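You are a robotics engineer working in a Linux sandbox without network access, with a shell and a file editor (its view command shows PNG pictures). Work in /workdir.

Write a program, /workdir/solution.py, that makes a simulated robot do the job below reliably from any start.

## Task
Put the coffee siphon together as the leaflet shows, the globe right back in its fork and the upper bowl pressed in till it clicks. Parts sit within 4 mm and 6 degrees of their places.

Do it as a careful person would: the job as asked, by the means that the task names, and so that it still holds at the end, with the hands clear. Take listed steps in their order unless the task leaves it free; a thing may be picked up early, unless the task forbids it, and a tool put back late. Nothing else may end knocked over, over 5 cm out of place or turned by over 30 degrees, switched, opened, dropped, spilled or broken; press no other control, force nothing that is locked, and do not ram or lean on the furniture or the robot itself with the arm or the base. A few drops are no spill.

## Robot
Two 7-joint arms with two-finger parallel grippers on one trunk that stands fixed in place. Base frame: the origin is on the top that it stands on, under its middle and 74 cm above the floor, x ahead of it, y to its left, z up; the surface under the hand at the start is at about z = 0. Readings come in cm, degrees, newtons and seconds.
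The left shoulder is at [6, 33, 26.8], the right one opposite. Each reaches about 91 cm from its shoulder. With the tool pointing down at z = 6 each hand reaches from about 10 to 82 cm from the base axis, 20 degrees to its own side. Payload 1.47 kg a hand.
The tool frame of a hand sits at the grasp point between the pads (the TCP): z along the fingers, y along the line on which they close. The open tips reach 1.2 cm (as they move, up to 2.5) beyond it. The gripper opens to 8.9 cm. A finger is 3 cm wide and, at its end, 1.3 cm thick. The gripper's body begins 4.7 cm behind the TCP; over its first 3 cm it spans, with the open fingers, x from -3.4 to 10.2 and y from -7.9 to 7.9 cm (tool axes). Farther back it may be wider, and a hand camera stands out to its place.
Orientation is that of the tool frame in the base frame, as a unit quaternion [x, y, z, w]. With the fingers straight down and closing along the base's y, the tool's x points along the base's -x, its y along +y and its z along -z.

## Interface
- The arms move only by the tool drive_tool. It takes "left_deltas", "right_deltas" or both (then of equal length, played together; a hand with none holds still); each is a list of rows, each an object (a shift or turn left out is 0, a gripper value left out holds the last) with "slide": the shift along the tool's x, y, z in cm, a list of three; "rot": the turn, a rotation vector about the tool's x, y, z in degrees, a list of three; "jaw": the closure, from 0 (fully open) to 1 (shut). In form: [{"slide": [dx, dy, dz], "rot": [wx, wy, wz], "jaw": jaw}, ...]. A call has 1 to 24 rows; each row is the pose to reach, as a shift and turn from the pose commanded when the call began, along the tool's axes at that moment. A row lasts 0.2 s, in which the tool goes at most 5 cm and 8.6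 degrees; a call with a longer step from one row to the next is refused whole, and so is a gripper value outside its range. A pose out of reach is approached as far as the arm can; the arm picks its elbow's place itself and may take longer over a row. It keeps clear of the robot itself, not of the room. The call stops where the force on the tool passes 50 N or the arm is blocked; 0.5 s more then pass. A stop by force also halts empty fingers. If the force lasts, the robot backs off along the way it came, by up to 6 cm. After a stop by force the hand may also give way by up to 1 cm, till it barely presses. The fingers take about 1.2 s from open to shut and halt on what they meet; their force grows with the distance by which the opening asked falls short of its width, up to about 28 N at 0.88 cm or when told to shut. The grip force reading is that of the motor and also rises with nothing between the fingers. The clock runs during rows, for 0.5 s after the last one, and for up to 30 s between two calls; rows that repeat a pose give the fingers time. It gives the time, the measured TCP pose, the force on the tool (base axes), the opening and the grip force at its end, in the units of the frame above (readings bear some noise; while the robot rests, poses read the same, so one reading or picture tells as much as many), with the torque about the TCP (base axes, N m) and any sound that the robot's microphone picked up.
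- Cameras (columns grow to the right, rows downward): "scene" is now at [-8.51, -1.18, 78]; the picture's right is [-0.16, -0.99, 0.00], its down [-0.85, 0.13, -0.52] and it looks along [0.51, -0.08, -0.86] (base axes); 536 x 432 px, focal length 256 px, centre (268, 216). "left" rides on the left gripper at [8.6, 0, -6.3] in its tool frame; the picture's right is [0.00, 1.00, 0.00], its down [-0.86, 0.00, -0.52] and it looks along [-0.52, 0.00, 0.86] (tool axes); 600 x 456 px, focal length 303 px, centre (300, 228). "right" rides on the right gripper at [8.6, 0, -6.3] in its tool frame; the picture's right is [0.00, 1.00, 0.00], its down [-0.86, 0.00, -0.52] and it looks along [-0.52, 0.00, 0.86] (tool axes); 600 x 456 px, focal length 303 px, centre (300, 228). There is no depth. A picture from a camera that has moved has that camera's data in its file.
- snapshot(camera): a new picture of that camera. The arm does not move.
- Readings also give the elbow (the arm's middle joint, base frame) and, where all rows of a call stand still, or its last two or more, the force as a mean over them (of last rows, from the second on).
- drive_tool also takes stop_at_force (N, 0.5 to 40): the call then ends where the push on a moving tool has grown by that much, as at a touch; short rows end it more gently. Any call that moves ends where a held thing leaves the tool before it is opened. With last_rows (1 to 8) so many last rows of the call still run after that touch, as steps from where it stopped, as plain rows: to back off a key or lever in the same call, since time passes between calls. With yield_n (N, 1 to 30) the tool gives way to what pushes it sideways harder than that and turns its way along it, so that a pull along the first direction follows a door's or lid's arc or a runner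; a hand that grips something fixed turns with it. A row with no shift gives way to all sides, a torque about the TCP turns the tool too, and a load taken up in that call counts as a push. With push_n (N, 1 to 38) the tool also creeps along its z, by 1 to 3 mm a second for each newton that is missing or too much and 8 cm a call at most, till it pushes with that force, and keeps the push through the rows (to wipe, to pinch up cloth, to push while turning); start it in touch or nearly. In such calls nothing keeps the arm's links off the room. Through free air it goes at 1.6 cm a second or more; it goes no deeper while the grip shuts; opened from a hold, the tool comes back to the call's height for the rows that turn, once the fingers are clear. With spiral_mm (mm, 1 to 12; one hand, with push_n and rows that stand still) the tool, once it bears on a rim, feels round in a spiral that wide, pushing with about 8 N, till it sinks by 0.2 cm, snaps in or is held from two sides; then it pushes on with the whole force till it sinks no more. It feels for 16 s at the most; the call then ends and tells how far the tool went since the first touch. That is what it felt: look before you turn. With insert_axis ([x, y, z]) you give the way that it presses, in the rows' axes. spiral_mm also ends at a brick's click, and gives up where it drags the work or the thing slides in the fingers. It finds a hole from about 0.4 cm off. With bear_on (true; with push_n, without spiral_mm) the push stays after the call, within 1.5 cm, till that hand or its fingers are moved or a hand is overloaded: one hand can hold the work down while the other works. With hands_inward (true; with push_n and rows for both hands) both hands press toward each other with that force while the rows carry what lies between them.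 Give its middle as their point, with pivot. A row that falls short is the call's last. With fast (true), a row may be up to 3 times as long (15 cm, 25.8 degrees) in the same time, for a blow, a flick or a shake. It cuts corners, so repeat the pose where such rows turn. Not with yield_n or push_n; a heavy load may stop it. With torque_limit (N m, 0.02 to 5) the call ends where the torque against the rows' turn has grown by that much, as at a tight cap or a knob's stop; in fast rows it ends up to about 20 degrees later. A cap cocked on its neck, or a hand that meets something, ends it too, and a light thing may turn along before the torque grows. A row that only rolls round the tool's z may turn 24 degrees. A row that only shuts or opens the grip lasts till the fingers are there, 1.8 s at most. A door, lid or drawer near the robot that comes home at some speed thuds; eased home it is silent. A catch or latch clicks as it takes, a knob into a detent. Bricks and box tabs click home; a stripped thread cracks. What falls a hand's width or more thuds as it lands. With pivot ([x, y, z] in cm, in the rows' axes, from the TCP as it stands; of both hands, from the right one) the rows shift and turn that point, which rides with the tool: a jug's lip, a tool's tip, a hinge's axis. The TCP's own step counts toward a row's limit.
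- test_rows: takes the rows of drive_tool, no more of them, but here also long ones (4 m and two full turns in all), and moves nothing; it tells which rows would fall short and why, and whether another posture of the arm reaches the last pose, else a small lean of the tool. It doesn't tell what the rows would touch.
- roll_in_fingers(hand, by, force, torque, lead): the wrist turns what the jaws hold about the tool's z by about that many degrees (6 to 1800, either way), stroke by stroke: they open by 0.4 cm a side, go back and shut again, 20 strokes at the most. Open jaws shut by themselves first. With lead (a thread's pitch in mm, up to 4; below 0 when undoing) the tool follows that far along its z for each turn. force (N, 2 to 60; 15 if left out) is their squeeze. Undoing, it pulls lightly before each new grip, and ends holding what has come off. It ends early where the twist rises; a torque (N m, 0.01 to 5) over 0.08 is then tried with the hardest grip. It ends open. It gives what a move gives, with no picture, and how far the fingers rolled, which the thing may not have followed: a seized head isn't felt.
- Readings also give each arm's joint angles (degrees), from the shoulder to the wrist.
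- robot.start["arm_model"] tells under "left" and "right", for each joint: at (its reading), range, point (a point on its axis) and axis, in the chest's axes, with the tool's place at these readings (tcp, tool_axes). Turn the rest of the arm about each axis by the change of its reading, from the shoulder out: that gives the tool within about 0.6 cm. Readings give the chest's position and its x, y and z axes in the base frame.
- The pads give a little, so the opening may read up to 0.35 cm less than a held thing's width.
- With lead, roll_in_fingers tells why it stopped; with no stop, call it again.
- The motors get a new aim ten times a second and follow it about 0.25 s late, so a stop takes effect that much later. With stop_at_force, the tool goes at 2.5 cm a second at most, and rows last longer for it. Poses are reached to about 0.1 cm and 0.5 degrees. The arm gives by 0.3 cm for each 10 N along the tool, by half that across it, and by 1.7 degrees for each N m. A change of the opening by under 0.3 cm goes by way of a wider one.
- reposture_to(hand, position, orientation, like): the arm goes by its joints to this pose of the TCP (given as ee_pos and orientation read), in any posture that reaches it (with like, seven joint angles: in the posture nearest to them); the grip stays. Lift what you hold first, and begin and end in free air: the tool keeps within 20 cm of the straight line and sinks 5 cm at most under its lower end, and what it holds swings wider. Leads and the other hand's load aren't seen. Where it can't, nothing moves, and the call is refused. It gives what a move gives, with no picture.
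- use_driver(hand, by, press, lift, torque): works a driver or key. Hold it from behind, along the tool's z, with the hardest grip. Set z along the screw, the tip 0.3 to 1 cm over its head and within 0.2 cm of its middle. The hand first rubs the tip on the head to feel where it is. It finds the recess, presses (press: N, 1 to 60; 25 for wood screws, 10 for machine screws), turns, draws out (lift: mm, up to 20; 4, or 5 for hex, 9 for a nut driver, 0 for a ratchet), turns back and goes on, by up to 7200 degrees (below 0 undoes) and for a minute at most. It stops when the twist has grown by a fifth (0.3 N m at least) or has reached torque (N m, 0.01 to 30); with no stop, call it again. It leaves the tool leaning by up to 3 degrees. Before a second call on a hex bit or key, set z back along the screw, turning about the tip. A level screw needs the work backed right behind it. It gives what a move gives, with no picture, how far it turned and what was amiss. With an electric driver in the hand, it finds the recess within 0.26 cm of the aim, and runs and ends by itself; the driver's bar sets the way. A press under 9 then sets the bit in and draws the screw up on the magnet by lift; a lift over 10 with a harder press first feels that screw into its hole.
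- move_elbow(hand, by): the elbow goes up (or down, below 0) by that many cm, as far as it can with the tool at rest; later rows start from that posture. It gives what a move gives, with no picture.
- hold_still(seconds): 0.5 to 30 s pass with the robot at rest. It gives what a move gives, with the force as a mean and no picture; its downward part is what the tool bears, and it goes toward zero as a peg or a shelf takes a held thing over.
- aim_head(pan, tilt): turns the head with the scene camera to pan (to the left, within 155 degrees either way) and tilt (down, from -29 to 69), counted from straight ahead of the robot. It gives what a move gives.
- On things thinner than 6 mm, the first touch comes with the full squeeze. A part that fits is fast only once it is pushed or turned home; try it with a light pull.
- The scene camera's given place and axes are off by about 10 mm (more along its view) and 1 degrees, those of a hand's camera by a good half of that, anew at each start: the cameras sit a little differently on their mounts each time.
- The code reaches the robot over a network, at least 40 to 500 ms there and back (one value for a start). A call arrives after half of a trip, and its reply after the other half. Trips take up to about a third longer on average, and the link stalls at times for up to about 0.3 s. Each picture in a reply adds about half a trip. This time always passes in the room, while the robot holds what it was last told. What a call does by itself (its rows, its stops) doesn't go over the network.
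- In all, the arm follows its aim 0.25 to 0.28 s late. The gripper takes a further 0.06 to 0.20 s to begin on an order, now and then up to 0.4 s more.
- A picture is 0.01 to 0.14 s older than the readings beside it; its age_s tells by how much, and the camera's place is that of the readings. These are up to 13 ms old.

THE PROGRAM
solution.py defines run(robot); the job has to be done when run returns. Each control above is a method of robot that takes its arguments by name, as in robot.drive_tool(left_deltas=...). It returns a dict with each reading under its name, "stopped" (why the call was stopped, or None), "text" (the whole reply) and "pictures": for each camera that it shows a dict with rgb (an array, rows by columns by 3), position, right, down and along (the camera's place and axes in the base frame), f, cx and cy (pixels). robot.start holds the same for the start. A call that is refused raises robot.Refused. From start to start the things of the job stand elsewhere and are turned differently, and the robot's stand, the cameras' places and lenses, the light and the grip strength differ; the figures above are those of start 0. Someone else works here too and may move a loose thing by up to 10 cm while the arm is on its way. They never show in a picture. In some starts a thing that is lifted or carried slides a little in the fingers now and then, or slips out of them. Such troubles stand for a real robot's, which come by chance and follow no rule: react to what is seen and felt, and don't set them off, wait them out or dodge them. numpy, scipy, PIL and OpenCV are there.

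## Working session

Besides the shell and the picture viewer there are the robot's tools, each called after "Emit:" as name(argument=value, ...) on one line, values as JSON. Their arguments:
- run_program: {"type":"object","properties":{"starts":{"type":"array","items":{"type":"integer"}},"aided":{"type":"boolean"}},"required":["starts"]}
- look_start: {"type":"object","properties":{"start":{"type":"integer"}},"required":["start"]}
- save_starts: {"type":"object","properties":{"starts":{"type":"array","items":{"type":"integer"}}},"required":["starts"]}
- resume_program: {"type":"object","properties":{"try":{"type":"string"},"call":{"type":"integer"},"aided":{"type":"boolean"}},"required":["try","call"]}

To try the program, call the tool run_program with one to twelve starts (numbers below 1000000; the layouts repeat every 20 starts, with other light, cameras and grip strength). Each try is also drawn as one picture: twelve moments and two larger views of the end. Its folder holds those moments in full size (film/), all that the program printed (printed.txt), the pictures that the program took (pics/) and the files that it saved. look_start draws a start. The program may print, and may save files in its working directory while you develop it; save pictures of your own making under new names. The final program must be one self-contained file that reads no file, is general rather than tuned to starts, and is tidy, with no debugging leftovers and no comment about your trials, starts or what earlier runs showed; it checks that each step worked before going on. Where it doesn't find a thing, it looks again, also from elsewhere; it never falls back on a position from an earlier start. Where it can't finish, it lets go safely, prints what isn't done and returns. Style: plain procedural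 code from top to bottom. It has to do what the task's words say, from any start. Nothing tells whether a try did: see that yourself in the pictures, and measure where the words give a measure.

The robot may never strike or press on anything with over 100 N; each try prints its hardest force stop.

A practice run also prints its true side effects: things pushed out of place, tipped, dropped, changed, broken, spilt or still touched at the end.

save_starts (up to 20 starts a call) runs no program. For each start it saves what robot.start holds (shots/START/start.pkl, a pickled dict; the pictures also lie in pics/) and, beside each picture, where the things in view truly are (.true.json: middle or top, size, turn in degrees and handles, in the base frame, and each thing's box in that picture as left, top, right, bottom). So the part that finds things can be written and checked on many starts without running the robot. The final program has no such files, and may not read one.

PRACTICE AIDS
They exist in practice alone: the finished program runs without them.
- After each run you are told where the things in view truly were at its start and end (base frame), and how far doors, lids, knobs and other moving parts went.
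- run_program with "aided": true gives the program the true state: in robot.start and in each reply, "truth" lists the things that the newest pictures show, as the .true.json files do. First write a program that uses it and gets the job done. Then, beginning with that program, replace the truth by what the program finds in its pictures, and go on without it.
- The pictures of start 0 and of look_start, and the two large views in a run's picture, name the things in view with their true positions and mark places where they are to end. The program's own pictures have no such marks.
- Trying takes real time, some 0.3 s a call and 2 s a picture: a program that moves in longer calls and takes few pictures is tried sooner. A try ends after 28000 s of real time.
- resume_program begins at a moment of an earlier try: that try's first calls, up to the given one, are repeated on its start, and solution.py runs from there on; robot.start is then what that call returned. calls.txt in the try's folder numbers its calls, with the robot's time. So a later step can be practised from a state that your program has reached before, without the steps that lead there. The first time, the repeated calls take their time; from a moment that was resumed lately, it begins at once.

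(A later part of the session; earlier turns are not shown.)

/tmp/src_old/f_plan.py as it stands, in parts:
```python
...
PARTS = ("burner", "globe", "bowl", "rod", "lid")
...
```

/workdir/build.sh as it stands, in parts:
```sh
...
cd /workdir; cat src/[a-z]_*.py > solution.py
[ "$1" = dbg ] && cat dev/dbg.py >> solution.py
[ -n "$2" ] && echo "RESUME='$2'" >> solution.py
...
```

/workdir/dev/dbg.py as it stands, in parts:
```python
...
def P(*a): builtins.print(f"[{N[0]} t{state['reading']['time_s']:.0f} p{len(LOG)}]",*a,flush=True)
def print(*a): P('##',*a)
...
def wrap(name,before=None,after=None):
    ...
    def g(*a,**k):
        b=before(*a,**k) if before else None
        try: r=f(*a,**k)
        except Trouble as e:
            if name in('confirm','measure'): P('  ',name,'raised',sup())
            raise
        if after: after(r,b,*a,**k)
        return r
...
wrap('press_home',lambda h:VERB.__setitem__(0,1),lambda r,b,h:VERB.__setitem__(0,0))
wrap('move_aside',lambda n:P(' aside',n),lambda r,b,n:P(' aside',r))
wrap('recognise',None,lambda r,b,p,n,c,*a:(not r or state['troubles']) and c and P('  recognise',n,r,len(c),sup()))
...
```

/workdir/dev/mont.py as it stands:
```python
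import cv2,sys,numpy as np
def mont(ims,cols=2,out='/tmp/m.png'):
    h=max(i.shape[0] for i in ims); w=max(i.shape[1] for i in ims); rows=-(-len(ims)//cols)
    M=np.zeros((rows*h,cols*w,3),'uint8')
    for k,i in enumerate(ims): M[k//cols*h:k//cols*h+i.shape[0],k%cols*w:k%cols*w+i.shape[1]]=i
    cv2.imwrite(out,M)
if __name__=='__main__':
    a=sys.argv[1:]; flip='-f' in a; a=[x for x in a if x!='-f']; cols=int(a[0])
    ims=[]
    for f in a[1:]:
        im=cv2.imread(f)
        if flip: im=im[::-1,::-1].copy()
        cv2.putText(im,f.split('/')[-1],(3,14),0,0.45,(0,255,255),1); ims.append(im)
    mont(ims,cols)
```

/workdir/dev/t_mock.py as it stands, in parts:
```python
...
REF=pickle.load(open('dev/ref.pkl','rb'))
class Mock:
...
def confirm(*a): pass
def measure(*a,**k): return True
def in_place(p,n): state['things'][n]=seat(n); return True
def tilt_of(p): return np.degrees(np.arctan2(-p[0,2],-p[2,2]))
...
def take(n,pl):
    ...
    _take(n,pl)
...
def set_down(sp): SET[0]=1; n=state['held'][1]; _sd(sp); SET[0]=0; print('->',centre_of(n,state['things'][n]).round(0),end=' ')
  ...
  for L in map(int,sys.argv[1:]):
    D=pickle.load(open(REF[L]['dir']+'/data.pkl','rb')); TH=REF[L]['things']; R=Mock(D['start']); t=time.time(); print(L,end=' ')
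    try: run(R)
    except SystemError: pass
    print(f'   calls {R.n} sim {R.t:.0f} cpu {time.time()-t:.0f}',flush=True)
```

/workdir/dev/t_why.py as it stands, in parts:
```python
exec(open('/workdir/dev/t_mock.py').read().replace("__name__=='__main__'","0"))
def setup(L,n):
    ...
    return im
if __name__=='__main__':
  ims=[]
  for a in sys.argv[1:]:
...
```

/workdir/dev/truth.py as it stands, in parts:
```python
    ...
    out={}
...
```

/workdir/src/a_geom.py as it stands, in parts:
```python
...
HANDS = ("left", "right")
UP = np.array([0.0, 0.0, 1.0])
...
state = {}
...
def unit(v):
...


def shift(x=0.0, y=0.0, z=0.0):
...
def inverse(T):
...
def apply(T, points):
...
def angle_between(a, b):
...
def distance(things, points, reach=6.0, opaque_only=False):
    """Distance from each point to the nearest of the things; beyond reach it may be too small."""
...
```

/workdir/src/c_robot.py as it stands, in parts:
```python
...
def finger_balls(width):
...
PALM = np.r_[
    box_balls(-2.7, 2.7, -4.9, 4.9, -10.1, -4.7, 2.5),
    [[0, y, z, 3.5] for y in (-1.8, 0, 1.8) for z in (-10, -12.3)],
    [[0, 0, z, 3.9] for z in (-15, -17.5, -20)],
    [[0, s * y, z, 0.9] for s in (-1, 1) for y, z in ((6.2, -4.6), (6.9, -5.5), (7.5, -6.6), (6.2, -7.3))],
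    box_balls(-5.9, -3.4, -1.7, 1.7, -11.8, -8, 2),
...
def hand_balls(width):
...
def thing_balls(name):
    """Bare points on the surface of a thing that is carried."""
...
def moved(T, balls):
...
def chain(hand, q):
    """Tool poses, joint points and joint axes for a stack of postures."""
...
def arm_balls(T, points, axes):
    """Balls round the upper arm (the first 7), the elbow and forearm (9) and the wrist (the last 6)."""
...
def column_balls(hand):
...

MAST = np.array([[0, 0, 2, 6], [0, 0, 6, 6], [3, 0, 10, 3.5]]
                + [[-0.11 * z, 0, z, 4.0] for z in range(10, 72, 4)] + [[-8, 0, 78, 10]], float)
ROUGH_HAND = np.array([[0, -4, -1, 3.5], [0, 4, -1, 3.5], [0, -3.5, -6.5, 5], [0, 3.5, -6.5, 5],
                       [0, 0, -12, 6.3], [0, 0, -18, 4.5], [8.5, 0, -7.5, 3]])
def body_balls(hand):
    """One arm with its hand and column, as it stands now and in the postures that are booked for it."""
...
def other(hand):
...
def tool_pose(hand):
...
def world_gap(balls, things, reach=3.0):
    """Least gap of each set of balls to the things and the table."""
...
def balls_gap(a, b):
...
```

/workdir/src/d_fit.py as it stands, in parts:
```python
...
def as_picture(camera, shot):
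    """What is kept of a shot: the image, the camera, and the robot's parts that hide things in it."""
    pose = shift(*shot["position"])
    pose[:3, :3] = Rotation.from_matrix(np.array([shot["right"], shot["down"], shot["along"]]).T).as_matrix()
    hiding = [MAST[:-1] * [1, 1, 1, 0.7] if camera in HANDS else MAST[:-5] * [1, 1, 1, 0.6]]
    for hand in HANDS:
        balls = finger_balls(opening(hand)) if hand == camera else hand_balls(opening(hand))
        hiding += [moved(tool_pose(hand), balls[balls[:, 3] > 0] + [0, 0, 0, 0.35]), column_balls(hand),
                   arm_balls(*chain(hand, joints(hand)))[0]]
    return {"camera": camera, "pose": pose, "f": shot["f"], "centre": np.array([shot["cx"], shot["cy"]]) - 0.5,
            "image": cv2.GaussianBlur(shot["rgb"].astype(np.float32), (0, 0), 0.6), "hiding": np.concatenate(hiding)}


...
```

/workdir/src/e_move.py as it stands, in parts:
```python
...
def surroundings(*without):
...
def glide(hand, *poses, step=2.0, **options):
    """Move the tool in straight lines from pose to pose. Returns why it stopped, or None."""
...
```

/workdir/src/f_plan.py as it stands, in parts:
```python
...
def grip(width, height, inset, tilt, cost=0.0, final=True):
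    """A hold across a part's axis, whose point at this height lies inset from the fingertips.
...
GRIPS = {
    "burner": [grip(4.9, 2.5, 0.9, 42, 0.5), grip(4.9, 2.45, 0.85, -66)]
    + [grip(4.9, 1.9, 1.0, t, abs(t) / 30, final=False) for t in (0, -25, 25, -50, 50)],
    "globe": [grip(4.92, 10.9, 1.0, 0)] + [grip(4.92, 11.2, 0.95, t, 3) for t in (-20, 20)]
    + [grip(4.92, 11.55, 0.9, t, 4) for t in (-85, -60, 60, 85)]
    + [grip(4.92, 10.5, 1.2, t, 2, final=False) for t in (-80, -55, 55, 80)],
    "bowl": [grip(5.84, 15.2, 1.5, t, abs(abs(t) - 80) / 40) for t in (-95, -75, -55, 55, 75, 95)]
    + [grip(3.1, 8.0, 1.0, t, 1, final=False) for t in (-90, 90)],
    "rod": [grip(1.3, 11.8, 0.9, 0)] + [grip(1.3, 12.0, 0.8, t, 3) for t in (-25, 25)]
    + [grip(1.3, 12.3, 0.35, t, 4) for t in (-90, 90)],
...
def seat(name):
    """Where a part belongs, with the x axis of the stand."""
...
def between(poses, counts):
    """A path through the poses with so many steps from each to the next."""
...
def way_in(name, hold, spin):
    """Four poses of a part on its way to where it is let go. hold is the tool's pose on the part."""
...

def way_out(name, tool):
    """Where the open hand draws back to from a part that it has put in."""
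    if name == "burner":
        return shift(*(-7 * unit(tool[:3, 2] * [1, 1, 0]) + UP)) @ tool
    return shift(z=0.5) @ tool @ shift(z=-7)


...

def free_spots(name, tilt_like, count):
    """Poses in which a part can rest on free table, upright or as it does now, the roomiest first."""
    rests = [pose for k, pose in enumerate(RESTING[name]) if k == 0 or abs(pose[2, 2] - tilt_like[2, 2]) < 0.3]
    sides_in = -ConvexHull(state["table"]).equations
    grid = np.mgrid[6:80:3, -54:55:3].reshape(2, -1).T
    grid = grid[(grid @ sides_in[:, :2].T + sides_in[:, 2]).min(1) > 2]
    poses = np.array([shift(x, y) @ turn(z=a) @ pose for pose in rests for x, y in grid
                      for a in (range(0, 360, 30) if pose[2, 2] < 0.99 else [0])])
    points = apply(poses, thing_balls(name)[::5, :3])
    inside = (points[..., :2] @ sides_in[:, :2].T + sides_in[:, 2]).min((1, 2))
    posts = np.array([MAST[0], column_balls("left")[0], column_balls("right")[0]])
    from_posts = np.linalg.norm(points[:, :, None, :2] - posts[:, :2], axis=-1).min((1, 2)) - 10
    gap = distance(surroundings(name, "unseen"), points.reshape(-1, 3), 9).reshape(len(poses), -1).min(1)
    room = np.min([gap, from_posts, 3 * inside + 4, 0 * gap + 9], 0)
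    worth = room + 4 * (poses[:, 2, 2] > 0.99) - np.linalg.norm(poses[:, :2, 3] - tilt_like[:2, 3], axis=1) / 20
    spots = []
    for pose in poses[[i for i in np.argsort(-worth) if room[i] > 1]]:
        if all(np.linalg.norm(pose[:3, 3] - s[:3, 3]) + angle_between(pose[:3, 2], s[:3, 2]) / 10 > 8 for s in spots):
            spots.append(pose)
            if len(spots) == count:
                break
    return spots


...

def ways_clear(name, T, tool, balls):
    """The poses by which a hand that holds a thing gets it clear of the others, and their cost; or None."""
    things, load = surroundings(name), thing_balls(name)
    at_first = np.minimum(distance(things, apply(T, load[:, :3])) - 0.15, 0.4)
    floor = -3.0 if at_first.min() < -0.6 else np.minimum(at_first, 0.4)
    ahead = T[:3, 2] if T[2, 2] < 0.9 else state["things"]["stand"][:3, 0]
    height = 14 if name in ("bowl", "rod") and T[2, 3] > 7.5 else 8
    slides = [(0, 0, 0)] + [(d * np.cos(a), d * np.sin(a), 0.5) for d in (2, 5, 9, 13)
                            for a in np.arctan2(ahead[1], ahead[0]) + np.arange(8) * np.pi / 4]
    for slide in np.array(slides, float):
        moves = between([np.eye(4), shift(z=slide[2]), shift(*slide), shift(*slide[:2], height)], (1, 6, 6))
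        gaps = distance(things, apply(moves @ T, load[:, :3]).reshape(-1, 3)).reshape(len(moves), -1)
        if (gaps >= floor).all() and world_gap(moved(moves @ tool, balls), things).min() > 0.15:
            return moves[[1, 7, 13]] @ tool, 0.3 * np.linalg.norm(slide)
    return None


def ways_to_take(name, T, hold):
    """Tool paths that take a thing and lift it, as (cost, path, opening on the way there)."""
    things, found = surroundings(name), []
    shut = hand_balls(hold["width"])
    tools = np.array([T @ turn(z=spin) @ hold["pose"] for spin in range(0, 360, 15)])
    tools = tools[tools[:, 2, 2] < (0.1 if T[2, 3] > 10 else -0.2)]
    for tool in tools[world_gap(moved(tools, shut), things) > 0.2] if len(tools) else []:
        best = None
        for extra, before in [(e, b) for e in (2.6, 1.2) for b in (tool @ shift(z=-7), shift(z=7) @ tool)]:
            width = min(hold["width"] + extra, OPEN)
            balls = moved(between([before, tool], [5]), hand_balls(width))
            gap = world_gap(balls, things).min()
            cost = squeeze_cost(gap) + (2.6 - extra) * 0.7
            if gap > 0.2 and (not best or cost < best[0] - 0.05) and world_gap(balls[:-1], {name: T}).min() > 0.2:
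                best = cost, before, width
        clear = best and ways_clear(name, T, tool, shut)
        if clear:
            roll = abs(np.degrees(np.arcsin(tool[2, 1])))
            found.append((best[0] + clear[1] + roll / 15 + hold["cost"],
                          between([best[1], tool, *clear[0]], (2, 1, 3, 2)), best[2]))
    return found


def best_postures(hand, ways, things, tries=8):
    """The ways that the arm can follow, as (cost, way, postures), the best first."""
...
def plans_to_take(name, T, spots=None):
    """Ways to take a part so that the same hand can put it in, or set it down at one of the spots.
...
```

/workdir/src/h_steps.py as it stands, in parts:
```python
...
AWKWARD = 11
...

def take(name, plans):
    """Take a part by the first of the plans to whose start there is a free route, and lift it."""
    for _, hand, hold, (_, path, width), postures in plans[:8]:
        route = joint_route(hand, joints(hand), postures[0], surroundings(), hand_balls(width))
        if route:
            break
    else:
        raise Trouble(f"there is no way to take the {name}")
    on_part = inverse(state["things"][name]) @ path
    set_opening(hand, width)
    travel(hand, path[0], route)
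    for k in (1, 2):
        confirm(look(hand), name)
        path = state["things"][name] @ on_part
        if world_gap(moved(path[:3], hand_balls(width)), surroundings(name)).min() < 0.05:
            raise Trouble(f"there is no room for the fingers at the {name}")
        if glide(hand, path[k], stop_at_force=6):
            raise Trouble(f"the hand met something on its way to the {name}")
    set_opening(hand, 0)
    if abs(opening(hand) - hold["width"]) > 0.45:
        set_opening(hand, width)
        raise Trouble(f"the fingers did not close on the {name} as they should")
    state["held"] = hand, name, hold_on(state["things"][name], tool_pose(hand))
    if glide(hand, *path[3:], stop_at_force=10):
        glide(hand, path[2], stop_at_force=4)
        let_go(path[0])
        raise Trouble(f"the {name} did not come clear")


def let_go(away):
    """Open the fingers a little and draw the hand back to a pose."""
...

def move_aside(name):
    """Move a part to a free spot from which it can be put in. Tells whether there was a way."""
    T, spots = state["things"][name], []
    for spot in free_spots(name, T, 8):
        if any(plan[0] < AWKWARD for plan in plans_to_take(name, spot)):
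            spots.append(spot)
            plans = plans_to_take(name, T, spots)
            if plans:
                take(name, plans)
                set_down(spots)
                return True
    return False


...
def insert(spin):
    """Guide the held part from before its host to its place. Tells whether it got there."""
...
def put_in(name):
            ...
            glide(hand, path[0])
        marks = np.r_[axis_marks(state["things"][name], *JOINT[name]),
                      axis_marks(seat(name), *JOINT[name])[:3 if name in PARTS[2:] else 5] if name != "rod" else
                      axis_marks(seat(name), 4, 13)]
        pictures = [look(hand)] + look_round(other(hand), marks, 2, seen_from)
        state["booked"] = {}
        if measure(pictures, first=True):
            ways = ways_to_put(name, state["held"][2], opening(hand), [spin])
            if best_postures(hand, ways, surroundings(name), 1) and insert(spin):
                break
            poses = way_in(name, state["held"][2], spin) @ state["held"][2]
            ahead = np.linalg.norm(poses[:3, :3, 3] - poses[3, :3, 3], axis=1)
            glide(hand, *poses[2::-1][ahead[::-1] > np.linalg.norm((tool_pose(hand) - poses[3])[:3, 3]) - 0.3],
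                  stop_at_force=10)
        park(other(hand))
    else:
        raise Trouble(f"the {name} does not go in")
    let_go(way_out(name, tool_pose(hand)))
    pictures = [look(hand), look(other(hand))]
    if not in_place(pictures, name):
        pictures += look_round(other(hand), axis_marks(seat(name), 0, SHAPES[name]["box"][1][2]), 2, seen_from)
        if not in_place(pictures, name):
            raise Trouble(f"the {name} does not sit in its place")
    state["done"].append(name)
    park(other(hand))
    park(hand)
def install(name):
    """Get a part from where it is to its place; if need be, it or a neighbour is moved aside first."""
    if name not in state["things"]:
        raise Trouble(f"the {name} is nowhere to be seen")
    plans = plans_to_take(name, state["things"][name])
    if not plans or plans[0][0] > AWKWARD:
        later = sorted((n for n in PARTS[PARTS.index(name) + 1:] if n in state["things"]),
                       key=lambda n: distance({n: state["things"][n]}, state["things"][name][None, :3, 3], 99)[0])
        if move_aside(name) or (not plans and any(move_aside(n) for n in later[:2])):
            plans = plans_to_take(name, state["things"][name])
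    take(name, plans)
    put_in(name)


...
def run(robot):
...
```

View /tmp/m.png

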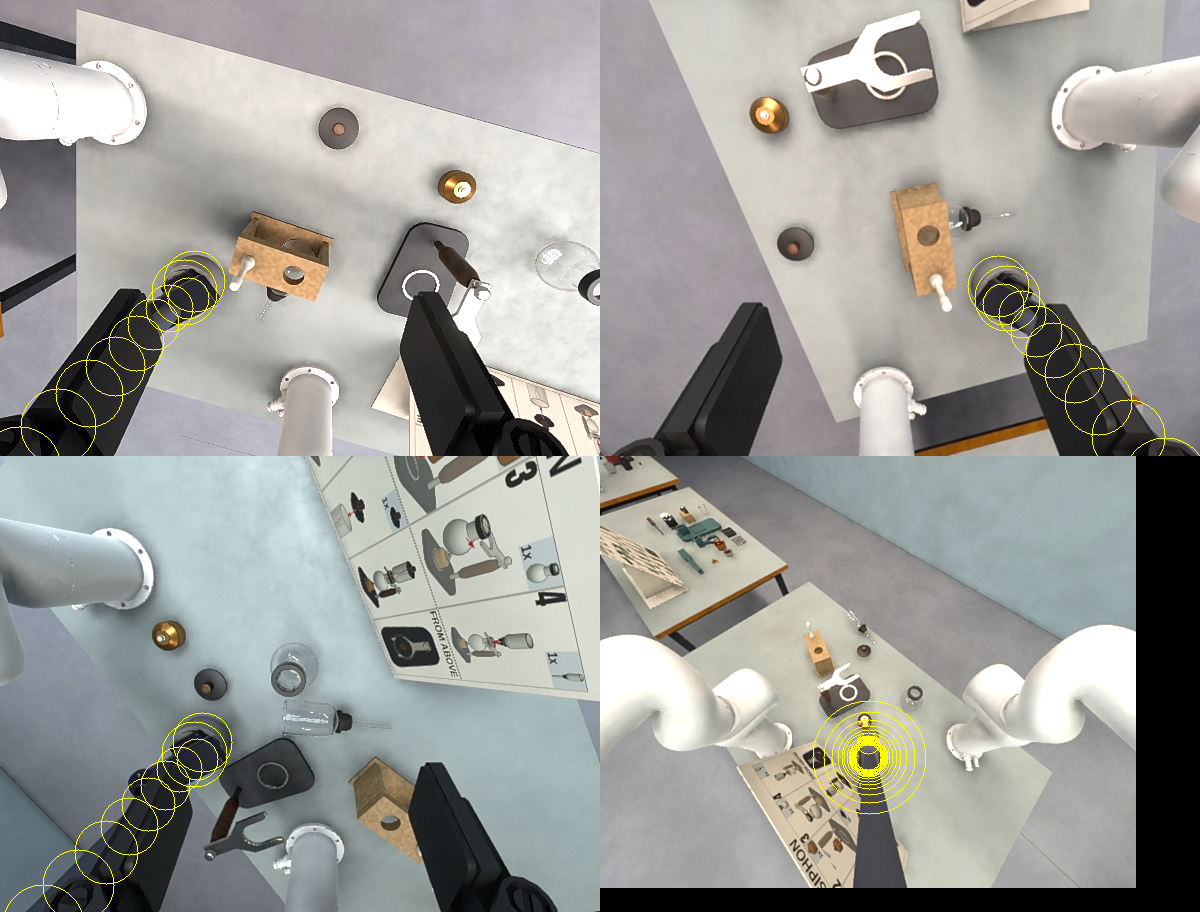

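```bash
cd /workdir && python3 - <<'E'
def sub(p,a,b):
    s=open(p).read(); assert a in s,(p,a); open(p,'w').write(s.replace(a,b))
sub('src/c_robot.py','[[-0.11 * z, 0, z, 4.0] for z in range(10, 72, 4)]','[[-0.11 * z, 0, z, 3.0] for z in range(10, 72, 3)]')
sub('src/c_robot.py','MAST = np.array([[0, 0, 2, 6], [0, 0, 6, 6], [3, 0, 10, 3.5]]','MAST = np.array([[0, 0, 2, 5.8], [0, 0, 6, 5.5], [2.5, 0, 10, 3.2]]')
sub('src/d_fit.py','MAST[:-1] * [1, 1, 1, 0.7] if camera in HANDS else MAST[:-5] * [1, 1, 1, 0.6]','MAST[:-1] if camera in HANDS else MAST[:-7] * [1, 1, 1, 0.7]')
p='src/f_plan.py'
sub(p,'''    + [grip(3.1, 8.0, 1.0, t, 1, final=False) for t in (-90, 90)],
''','''    + [grip(5.84, 17.3, 1.2, t, 2.5) for t in (-90, -70, 70, 90)]
    + [grip(3.1, 7.5, 0.75, t, 1, final=False) for t in (-105, -90, -70, 70, 90, 105)]
    + [grip(1.16, 6.0, 0.8, t, 2.5, final=False) for t in (-90, 90)]
    + [grip(1.16, 4.5, 0.7, t, 3.5, final=False) for t in (-70, 70)],
''')
s=open(p).read()
a=s.index('def way_out('); b=s.index('def free_spots')
s=s[:a]+'''def way_out(name, tool, far):
    """Where the open hand draws back to from a part that it has put in."""
    if name == "burner":
        return shift(*(-far * unit(tool[:3, 2] * [1, 1, 0]) + UP)) @ tool
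    return shift(z=0.5) @ tool @ shift(z=-far)


def squeeze_cost(gap):
    return 2.5 * np.maximum(1.2 - gap, 0) ** 2 + 0.2 * np.maximum(3 - gap, 0)


def ways_to_put(name, hold, width, spins=None):
    """Tool paths that put a part in and leave it, as (cost, path, spin)."""
    things, found = surroundings(name), []
    strangers = surroundings(*PARTS[:PARTS.index(name) + 1], "stand")
    balls, load = hand_balls(width + 0.8), thing_balls(name)
    for spin in spins or np.arange(0, 360, 7.5 if name == "burner" else 15):
        poses = way_in(name, hold, spin) @ hold
        for first, far in ((poses[0], 7), (shift(z=2) @ poses[1], 4.5)):
            path = between([first, *poses[1:], way_out(name, poses[-1], far)], (2, 4, 1, 3))
            palm = world_gap(moved(path, PALM), things).min()
            if palm < 0.35 or world_gap(moved(path, balls), things).min() < 0.03:
                continue
            gap = min(palm, world_gap(moved(path[:8] @ inverse(hold), load), strangers).min())
            if gap > 0.35:
                found.append((squeeze_cost(gap) + (7 - far) / 2, path, spin))
                break
    return found


'''+s[b:]
a=s.index('def ways_clear('); b=s.index('def ways_to_take')
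s=s[:a]+'''def ways_clear(name, T, tool, balls):
    """The shortest ways by which a hand gets a part that it holds clear of the others, as (cost, poses)."""
    things, load, found = surroundings(name), thing_balls(name), []
    at_first = np.minimum(distance(things, apply(T, load[:, :3])) - 0.15, 0.4)
    floor = -3.0 if at_first.min() < -0.6 and T[2, 3] > 7.5 else np.minimum(at_first, 0.4)
    ahead = T[:3, 2] if T[2, 2] < 0.9 else state["things"]["stand"][:3, 0]
    height = 14 if name in ("bowl", "rod") and T[2, 3] > 7.5 else 8
    for far in (0, 2, 4, 6, 8, 11, 14):
        for a in np.arctan2(ahead[1], ahead[0]) + np.arange(8 if far else 1) * np.pi / 4:
            x, y = far * np.cos(a), far * np.sin(a)
            moves = between([np.eye(4), shift(z=0.5), shift(x, y, 0.5), shift(x, y, height)], (1, 6, 6))
            gaps = distance(things, apply(moves @ T, load[:, :3]).reshape(-1, 3)).reshape(len(moves), -1)
            if (gaps >= floor).all() and world_gap(moved(moves @ tool, balls), things).min() > 0.15:
                found.append((0.3 * far + squeeze_cost(gaps[8:].min()) / 3 * bool(far), moves[[1, 7, 13]] @ tool))
        if found:
            break
    return found


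'''+s[b:]
s=s.replace('''        clear = best and ways_clear(name, T, tool, shut)
        if clear:
            roll = abs(np.degrees(np.arcsin(tool[2, 1])))
            found.append((best[0] + clear[1] + roll / 15 + hold["cost"],
                          between([best[1], tool, *clear[0]], (2, 1, 3, 2)), best[2]))
''','''        roll = abs(np.degrees(np.arcsin(tool[2, 1])))
        for cost, poses in ways_clear(name, T, tool, shut) if best else []:
            found.append((best[0] + cost + roll / 15 + hold["cost"],
                          between([best[1], tool, *poses], (2, 1, 3, 2)), best[2]))
''')
open(p,'w').write(s)
p='src/h_steps.py'; s=open(p).read()
a=s.index('def move_aside('); b=s.index('def measure(')
s=s[:a]+'''def effort(name, mover, T):
    """The cost of putting a part in, were the mover at this pose, or gone."""
    things = state["things"]
    state["things"] = surroundings(mover) if T is None else {**things, mover: T}
    plans = plans_to_take(name, state["things"][name])
    state["things"] = things
    return plans[0][0] if plans else np.inf


def move_aside(mover, name, limit):
    """Move a part to a free spot, if the named part can then be put in for less than the limit."""
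    T, spots = state["things"][mover], []
    if mover != name and effort(name, mover, None) >= limit:
        return False
    for spot in free_spots(mover, T, 5):
        if effort(name, mover, spot) < limit and (mover == name or effort(mover, mover, spot) < AWKWARD):
            spots.append(spot)
            plans = plans_to_take(mover, T, spots)
            if plans:
                take(mover, plans)
                set_down(spots)
                return True
    return False


'''+s[b:]
a=s.index('    if not plans or plans[0][0] > AWKWARD:'); b=s.index('    take(name, plans)\n    put_in')
s=s[:a]+'''    if not plans or plans[0][0] > AWKWARD:
        places = np.array([state["things"][name][:3, 3], seat(name)[:3, 3]])
        later = sorted((n for n in PARTS[PARTS.index(name) + 1:] if n in state["things"]),
                       key=lambda n: distance({n: state["things"][n]}, places, 99).min())
        if any(move_aside(mover, name, plans[0][0] - 3 if plans else np.inf) for mover in (name, *later)):
            plans = plans_to_take(name, state["things"][name])
'''+s[b:]
s=s.replace("let_go(way_out(name, tool_pose(hand)))","let_go(tool_pose(hand) @ inverse(path[7]) @ path[-1])")
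s=s.replace('''            poses = way_in(name, state["held"][2], spin) @ state["held"][2]
            ahead = np.linalg.norm(poses[:3, :3, 3] - poses[3, :3, 3], axis=1)
            glide(hand, *poses[2::-1][ahead[::-1] > np.linalg.norm((tool_pose(hand) - poses[3])[:3, 3]) - 0.3],
                  stop_at_force=10)
''','''            back = shift(*(tool_pose(hand) - path[7])[:2, 3] * (name in PARTS[2:])) @ path
            glide(hand, shift(z=max(back[6, 2, 3] - tool_pose(hand)[2, 3], 0)) @ tool_pose(hand), back[2], back[0],
                  stop_at_force=10)
''')
s=s.replace('''            if best_postures(hand, ways, surroundings(name), 1) and insert(spin):
                break
''','''            if best_postures(hand, ways, surroundings(name), 1):
                path = ways[0][1]
                if insert(spin):
                    break
''')
open(p,'w').write(s)
sub('dev/dbg.py',"wrap('move_aside',lambda n:P(' aside',n),lambda r,b,n:P(' aside',r))","wrap('move_aside',None,lambda r,b,*a:P(' aside',a,r))")
E
cat > /tmp/v.py <<'E'
exec(open('/workdir/dev/t_why.py').read().replace("__name__=='__main__':\n  ims","0:\n  ims"))
for n in PARTS:
    print(n,[(round(tilt_of(h['pose'])),h['width'],round(float(world_gap(moved(shift(z=50) @ h["pose"], PALM)[None], {n: shift(z=50)})[0]),1),round(float(world_gap(moved(shift(z=50) @ h["pose"], finger_balls(h['width']))[None], {n: shift(z=50)})[0]),1)) for h in GRIPS[n]])
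E
python3 /tmp/v.py; export OMP_NUM_THREADS=1 OPENBLAS_NUM_THREADS=1; (timeout 540 python3 dev/t_mock.py 1 7 0 3 > /tmp/a.txt 2>&1 & timeout 540 python3 dev/t_mock.py 19 14 15 4 > /tmp/b.txt 2>&1; wait); cat /tmp/a.txt /tmp/b.txt
```

```text
burner [(42, 4.9, 3.7, -0.0), (-66, 4.9, 3.1, -0.0), (0, 4.9, 3.3, -0.0), (-25, 4.9, 3.4, -0.0), (25, 4.9, 3.4, -0.0), (-50, 4.9, 3.2, -0.0), (50, 4.9, 3.2, -0.0)]
globe [(0, 4.92, 5.1, 0.0), (-20, 4.92, 4.8, 0.0), (20, 4.92, 4.8, 0.0), (-85, 4.92, 3.4, 0.0), (-60, 4.92, 3.1, 0.0), (60, 4.92, 3.1, 0.0), (85, 4.92, 3.4, 0.0), (-80, 4.92, 3.1, 0.0), (-55, 4.92, 3.4, 0.0), (55, 4.92, 3.4, 0.0), (80, 4.92, 3.1, 0.0)]
bowl [(-95, 5.84, 2.2, 0.0), (-75, 5.84, 1.5, 0.0), (-55, 5.84, 0.9, 0.0), (55, 5.84, 0.9, 0.0), (75, 5.84, 1.5, 0.0), (95, 5.84, 2.2, 0.0), (-90, 5.84, 2.7, 0.0), (-70, 5.84, 2.2, 0.0), (70, 5.84, 2.2, 0.0), (90, 5.84, 2.7, 0.0), (-105, 3.1, 3.2, 0.0), (-90, 3.1, 3.5, -0.0), (-70, 3.1, 0.7, -0.0), (70, 3.1, 2.2, -0.0), (90, 3.1, 3.5, -0.0), (105, 3.1, 3.2, 0.0), (-90, 1.16, 3.5, -0.0), (90, 1.16, 3.5, -0.0), (-70, 1.16, 0.7, -0.0), (70, 1.16, 3.0, -0.0)]
rod [(0, 1.3, 5.8, 0.0), (-25, 1.3, 5.7, 0.0), (25, 1.3, 5.7, 0.0), (-90, 1.3, 5.8, 0.0), (90, 1.3, 5.8, 0.0)]
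lid [(0, 1.78, 5.5, 0.0), (-20, 1.78, 5.2, 0.0), (20, 1.78, 5.2, 0.0), (-95, 6.16, 2.8, 0.0), (-80, 6.16, 3.2, 0.0), (80, 6.16, 3.2, 0.0), (95, 6.16, 2.8, 0.0), (150, 6.16, 3.8, 0.0)]
1 | burner r t42 c5.5 | globe r t-0 c0.9 | bowl r t70 c8.2 Trouble: there is no way to take the rod.
   calls 143 sim 225 cpu 140
7 | burner l t42 c9.8 | globe r t-0 c5.2 | bowl l t75 c2.8 Trouble: there is no way to take the rod.
   calls 173 sim 275 cpu 185
0 | burner l t42 c5.5 | globe r t-0 c1.3 | bowl l t90 c7.4 -> [ 54. -27.   2.] | bowl r t75 c2.3 VIEWS0 Trouble: there is no way to take the rod.
   calls 176 sim 282 cpu 155
3 | burner r t42 c6.5 | globe r t-0 c1.8 | bowl l t105 c5.3 -> [24. -9.  2.] | bowl l t75 c2.2 19 | globe r t55 c3.6 -> [ 21. -15.   6.] | burner r t42 c5.6 | globe r t-0 c2.1 Trouble: there is no way to carry the globe on.
-> [ 21. -15.   6.]    calls 113 sim 181 cpu 129
14 | burner r t42 c4.7 | globe r t-0 c1.9 | bowl l t-90 c6.7 -> [ 45. -30.   2.] | bowl r t-75 c2.3 Trouble: there is no way to take the rod.
   calls 179 sim 289 cpu 157
15 | burner r t42 c5.2 | globe r t-0 c2.7 | bowl l t70 c13.6 Trouble: there is no way to carry the bowl on.
-> [ 51. -30.   2.]    calls 134 sim 212 cpu 75
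4 | burner r t42 c5.8 | globe r t-0 c1.1 | bowl r t90 c9.2 -> [ 57. -30.   2.] | bowl r t75 c2.0 Trouble: there is no way to take the rod.
   calls 178 sim 289 cpu 110
```

```bash
cd /workdir && python3 - <<'E'
def sub(p,a,b):
    s=open(p).read(); assert a in s,(p,a); open(p,'w').write(s.replace(a,b))
p='src/f_plan.py'
sub(p,'at_first.min() < -0.6 and T[2, 3] > 7.5','at_first.min() < -0.6 and T[2, 2] > 0.8')
sub(p,'[grip(4.92, 11.55, 0.9, t, 4) for','[grip(4.92, 11.55, 0.9, t, 6) for')
sub(p,'[grip(4.92, 10.5, 1.2, t, 2, final=False)','[grip(4.92, 10.5, 1.2, t, 5, final=False)')
E
cat > /tmp/v.py <<'E'
exec(open('/workdir/dev/t_mock.py').read().replace("__name__=='__main__'","0"))
import cProfile,pstats
_jr=joint_route; _g=go_to_one_of; _bp=best_postures;_rp=rank_postures
def joint_route(*a,**k):
    t=time.time(); r=_jr(*a,**k)
    if r is None or len(r)>2: print(f"[route {a[0][0]} {r and len(r)} {time.time()-t:.1f}s]",end='')
    if r is None: pickle.dump((a,k,{k:v for k,v in state.items() if k!='robot'}),open(f'/tmp/jr{L}.pkl','wb'))
    return r
def go_to_one_of(h,p):
    r=_g(h,p)
    if not r: print('[no]',end='')
    return r
L=int(sys.argv[1])
D=pickle.load(open(REF[L]['dir']+'/data.pkl','rb')); TH=REF[L]['things']; R=Mock(D['start']); t=time.time(); print(L,end=' ')
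pr=cProfile.Profile(); pr.enable()
try: run(R)
except SystemError: pass
pr.disable(); print(f'   calls {R.n} sim {R.t:.0f} cpu {time.time()-t:.0f}',flush=True)
if L==0: pstats.Stats(pr).sort_stats('cumtime').print_stats(22)
E
export OMP_NUM_THREADS=1 OPENBLAS_NUM_THREADS=1; (python3 /tmp/v.py 0 > /tmp/a.txt 2>&1 & (python3 /tmp/v.py 19; python3 /tmp/v.py 15) > /tmp/b.txt 2>&1; wait); cat /tmp/a.txt /tmp/b.txt | cut -c1-900 | grep -v '^$'
```

```text
0 | burner l t42 c5.5 [route r None 8.0s][no][route r 4 0.8s]| globe r t-0 c1.3 [no][no][no][route l 3 0.2s]| bowl l t90 c7.4 [route l 4 0.3s][route l 7 5.4s]-> [ 54. -27.   2.] | bowl r t75 c2.3 [route r 3 0.2s][route r 3 0.2s][no][no][no][route l None 7.9s][no][route l None 6.9s][route l None 6.9s][route l None 7.2s][route l None 7.2s][no][no][no][no][no][no][no][no][no][no][no][route l None 5.3s][route l None 7.6s][route l None 7.7s][no][no][no][no][no][no][no][no][no]VIEWS0 [route r 4 1.1s]| rod r t-0 c1.1 [route r 4 0.3s][route l 7 1.9s][route l 4 1.0s]| lid r t-0 c1.3 [route r 4 0.2s][route l 3 0.2s]The siphon is put together.
   calls 252 sim 401 cpu 149
         33876423 function calls (33837520 primitive calls) in 149.491 seconds
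   Ordered by: cumulative time
   List reduced from 343 to 22 due to restriction <22>
   ncalls  tottime  percall  cumtime  percall filename:lineno(function)
        1    0.000    0.000  149.491  149.491 /workdir/src/h_steps.py:249(run)
        5    0.001    0.000  143.359   28.672 /workdir/src/h_steps.py:208(install)
20586/7517    0.068    0.000  105.727    0.014 {built-in method builtins.any}
        5    0.001    0.000   95.420   19.084 /workdir/src/h_steps.py:171(put_in)
       59    0.001    0.000   88.118    1.494 /tmp/v.py:9(go_to_one_of)
       59    0.005    0.000   88.117    1.494 /workdir/src/e_move.py:91(go_to_one_of)
        6    0.000    0.000   81.343   13.557 <string>:40(look_round)
        6    0.002    0.000   81.342   13.557 /workdir/src/g_look.py:15(look_round)
       49    0.001    0.000   80.174    1.636 /workdir/src/g_look.py:31(<genexpr>)
       53    0.004    0.000   78.464    1.480 /tmp/v.py:4(joint_route)
       53    0.279    0.005   78.442    1.480 /workdir/src/c_robot.py:230(joint_route)
    25157   24.035    0.001   68.776    0.003 /workdir/src/c_robot.py:58(chain)
     2922    0.174    0.000   59.044    0.020 /workdir/src/c_robot.py:235(room)
     2280    0.169    0.000   58.969    0.026 /workdir/src/c_robot.py:245(free)
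80645/54824    0.155    0.000   58.529    0.001 {built-in method builtins.all}
     5149    0.086    0.000   58.362    0.011 /workdir/src/c_robot.py:249(<genexpr>)
     2882    7.162    0.002   57.594    0.020 /workdir/src/c_robot.py:140(solve_arm)
      151    0.067    0.000   49.238    0.326 /workdir/src/c_robot.py:204(rank_postures)
     3231    0.447    0.000   48.756    0.015 /workdir/src/c_robot.py:182(arm_gap)
        8    0.003    0.000   39.854    4.982 /workdir/src/f_plan.py:192(plans_to_take)
       92    0.004    0.000   33.725    0.367 /workdir/src/f_plan.py:184(best_postures)
19 | globe r t-0 c5.6 [route r None 15.2s][route r None 16.7s][route r None 16.5s][route r None 13.0s][route r None 14.5s][route r None 14.9s][route r 4 0.2s]-> [ 21. -15.   6.] | burner r t42 c5.6 [route r 4 0.2s][no][route l 7 1.7s][route l 4 0.4s]| globe r t-0 c2.9 [route r None 10.3s][route r None 9.4s][route l 4 0.3s][no][route l 4 0.7s]| bowl r t-75 c2.4 [route r 4 0.4s][route r 4 0.3s][no][no][no][no][no][route l 5 0.7s][route r 4 0.5s]| rod r t-0 c1.0 [route r 4 1.0s]| lid r t-0 c1.4 [route l 3 0.1s]The siphon is put together.
   calls 247 sim 394 cpu 207
15 | burner r t42 c5.2 [route r 4 0.3s][route r 4 0.3s][no][route l 5 1.1s]| globe r t-0 c2.7 [route r 5 3.0s][no][no][no][no][no]| bowl l t70 c13.6 [route l 4 0.2s][route l None 7.1s][route l None 6.1s][route l None 5.3s][route l None 5.1s][route l None 5.1s]Trouble: there is no way to carry the bowl on.
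-> [ 51. -30.   2.]    calls 134 sim 212 cpu 106
```

```bash
cd /workdir && cat > /tmp/w.py <<'E'
exec(open('/workdir/dev/load.py').read())
def parts_gap(hand,q,things):
    frames = chain(hand, q)
    arm, rough = arm_balls(*frames), moved(frames[0], ROUGH_HAND)
    end = np.concatenate([arm[:, -6:], rough], 1)
    return np.array([world_gap(arm, things), balls_gap(arm, MAST),balls_gap(rough, MAST) + 1,balls_gap(np.concatenate([arm, rough], 1), body_balls(other(hand))) - 1,balls_gap(end, column_balls(hand)), balls_gap(end, arm[:, :7]) + 1,balls_gap(rough, arm[:, 7:13]) + 2])
for L in (0,19,15):
    a,k,st=pickle.load(open(f'/tmp/jr{L}.pkl','rb')); state.update(st); hand,s,g,things,load=a[:5]; up=a[5] if len(a)>5 else None
    print(L,hand,s.round(0),g.round(0),up,'other',tool_pose(other(hand))[:3,[2,3]].T.round(1).tolist(),list(state['booked']))
    q=np.linspace(s,g,11); T=chain(hand,q)[0]
    print(T[:,:3,3].T.round(0)); print(world_gap(moved(T,load),things).round(1)); print(parts_gap(hand,q,things).round(0)[:5])
    if up is not None: print(angle_between(T[:,:3,:3]@up,UP).round(0))
E
python3 /tmp/w.py
```

```text
0 left [-43. -37. -34. 120.  27.  90. -66.] [ 18. -47.  45. 163. -51. -17. -24.] None other [[0.1, -1.0, -0.3], [38.0, -18.4, 34.7]] ['right']
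[[21. 27. 33. 38. 44. 48. 49. 47. 41. 32. 20.]
 [60. 60. 58. 54. 48. 40. 29. 17.  5. -4. -8.]
 [44. 42. 41. 40. 41. 42. 42. 41. 38. 34. 27.]]
[40.8 38.7 37.6 36.8 37.  34.4 28.8 22.4 13.3  9.3 10.2]
[[ 18.  19.  19.  19.  20.  20.  21.  21.  20.  18.  17.]
 [ 13.  14.  15.  15.  15.  16.  16.  16.  16.  12.   7.]
 [ 56.  57.  56.  54.  51.  47.  41.  34.  25.  17.   8.]
 [ 15.  15.  16.  16.  17.  15.   8.  -2. -10. -12.   1.]
 [ 24.  25.  25.  26.  25.  22.  20.  17.  15.  12.  10.]]
19 right [127. -34. -54. 139. 150. -66. -74.] [ 66. -38. -39. 142. -24.  70. -88.] [-0.  0. -1.] other [[0.6, 0.0, -0.8], [21.9, 58.5, 45.0]] []
[[ 21.  30.  38.  43.  44.  43.  41.  38.  37.  36.  37.]
 [-15. -10.  -6.  -2.   0.   2.   2.   1.  -4. -12. -22.]
 [ 20.  20.  24.  29.  34.  37.  37.  35.  30.  26.  23.]]
[ 8.   2.9  3.   5.9 13.2 16.7 17.9 12.9  9.1  3.   1.6]
[[22. 20. 19. 20. 21. 22. 22. 23. 23. 23. 23.]
 [16. 18. 21. 24. 26. 27. 26. 26. 25. 24. 24.]
 [19. 25. 29. 33. 36. 35. 34. 32. 31. 31. 33.]
 [18. 21. 24. 27. 29. 28. 26. 26. 28. 30. 36.]
 [ 9. 17. 20. 20. 20. 20. 21. 22. 22. 21. 18.]]
[ 0. 21. 39. 54. 64. 68. 65. 54. 39. 21.  0.]
15 left [ 65.   4.  21. 133.   9.  40. -67.] [ 43.  66.  34.  42. -32.  61. -59.] None other [[0.2, -0.3, -0.9], [25.3, -56.7, 46.3]] []
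[[  7.   9.  11.  13.  17.  21.  26.  31.  37.  43.  50.]
 [-13. -17. -21. -25. -28. -31. -33. -34. -35. -34. -31.]
 [ 12.  13.  14.  15.  15.  16.  16.  16.  15.  14.  13.]]
[1.2 3.1 4.1 3.  3.  3.  0.9 0.2 1.8 2.7 3.3]
[[14. 15. 17. 15. 12.  9.  7.  6.  7.  9. 11.]
 [ 3.  5.  8.  9. 10. 12. 13. 15. 16. 17. 17.]
 [ 4.  9. 13. 18. 22. 26. 30. 34. 38. 42. 45.]
 [ 2. -1. -4. -6. -5. -2.  2.  7. 11. 15. 19.]
 [26. 31. 35. 38. 41. 44. 46. 48. 50. 52. 53.]]
```

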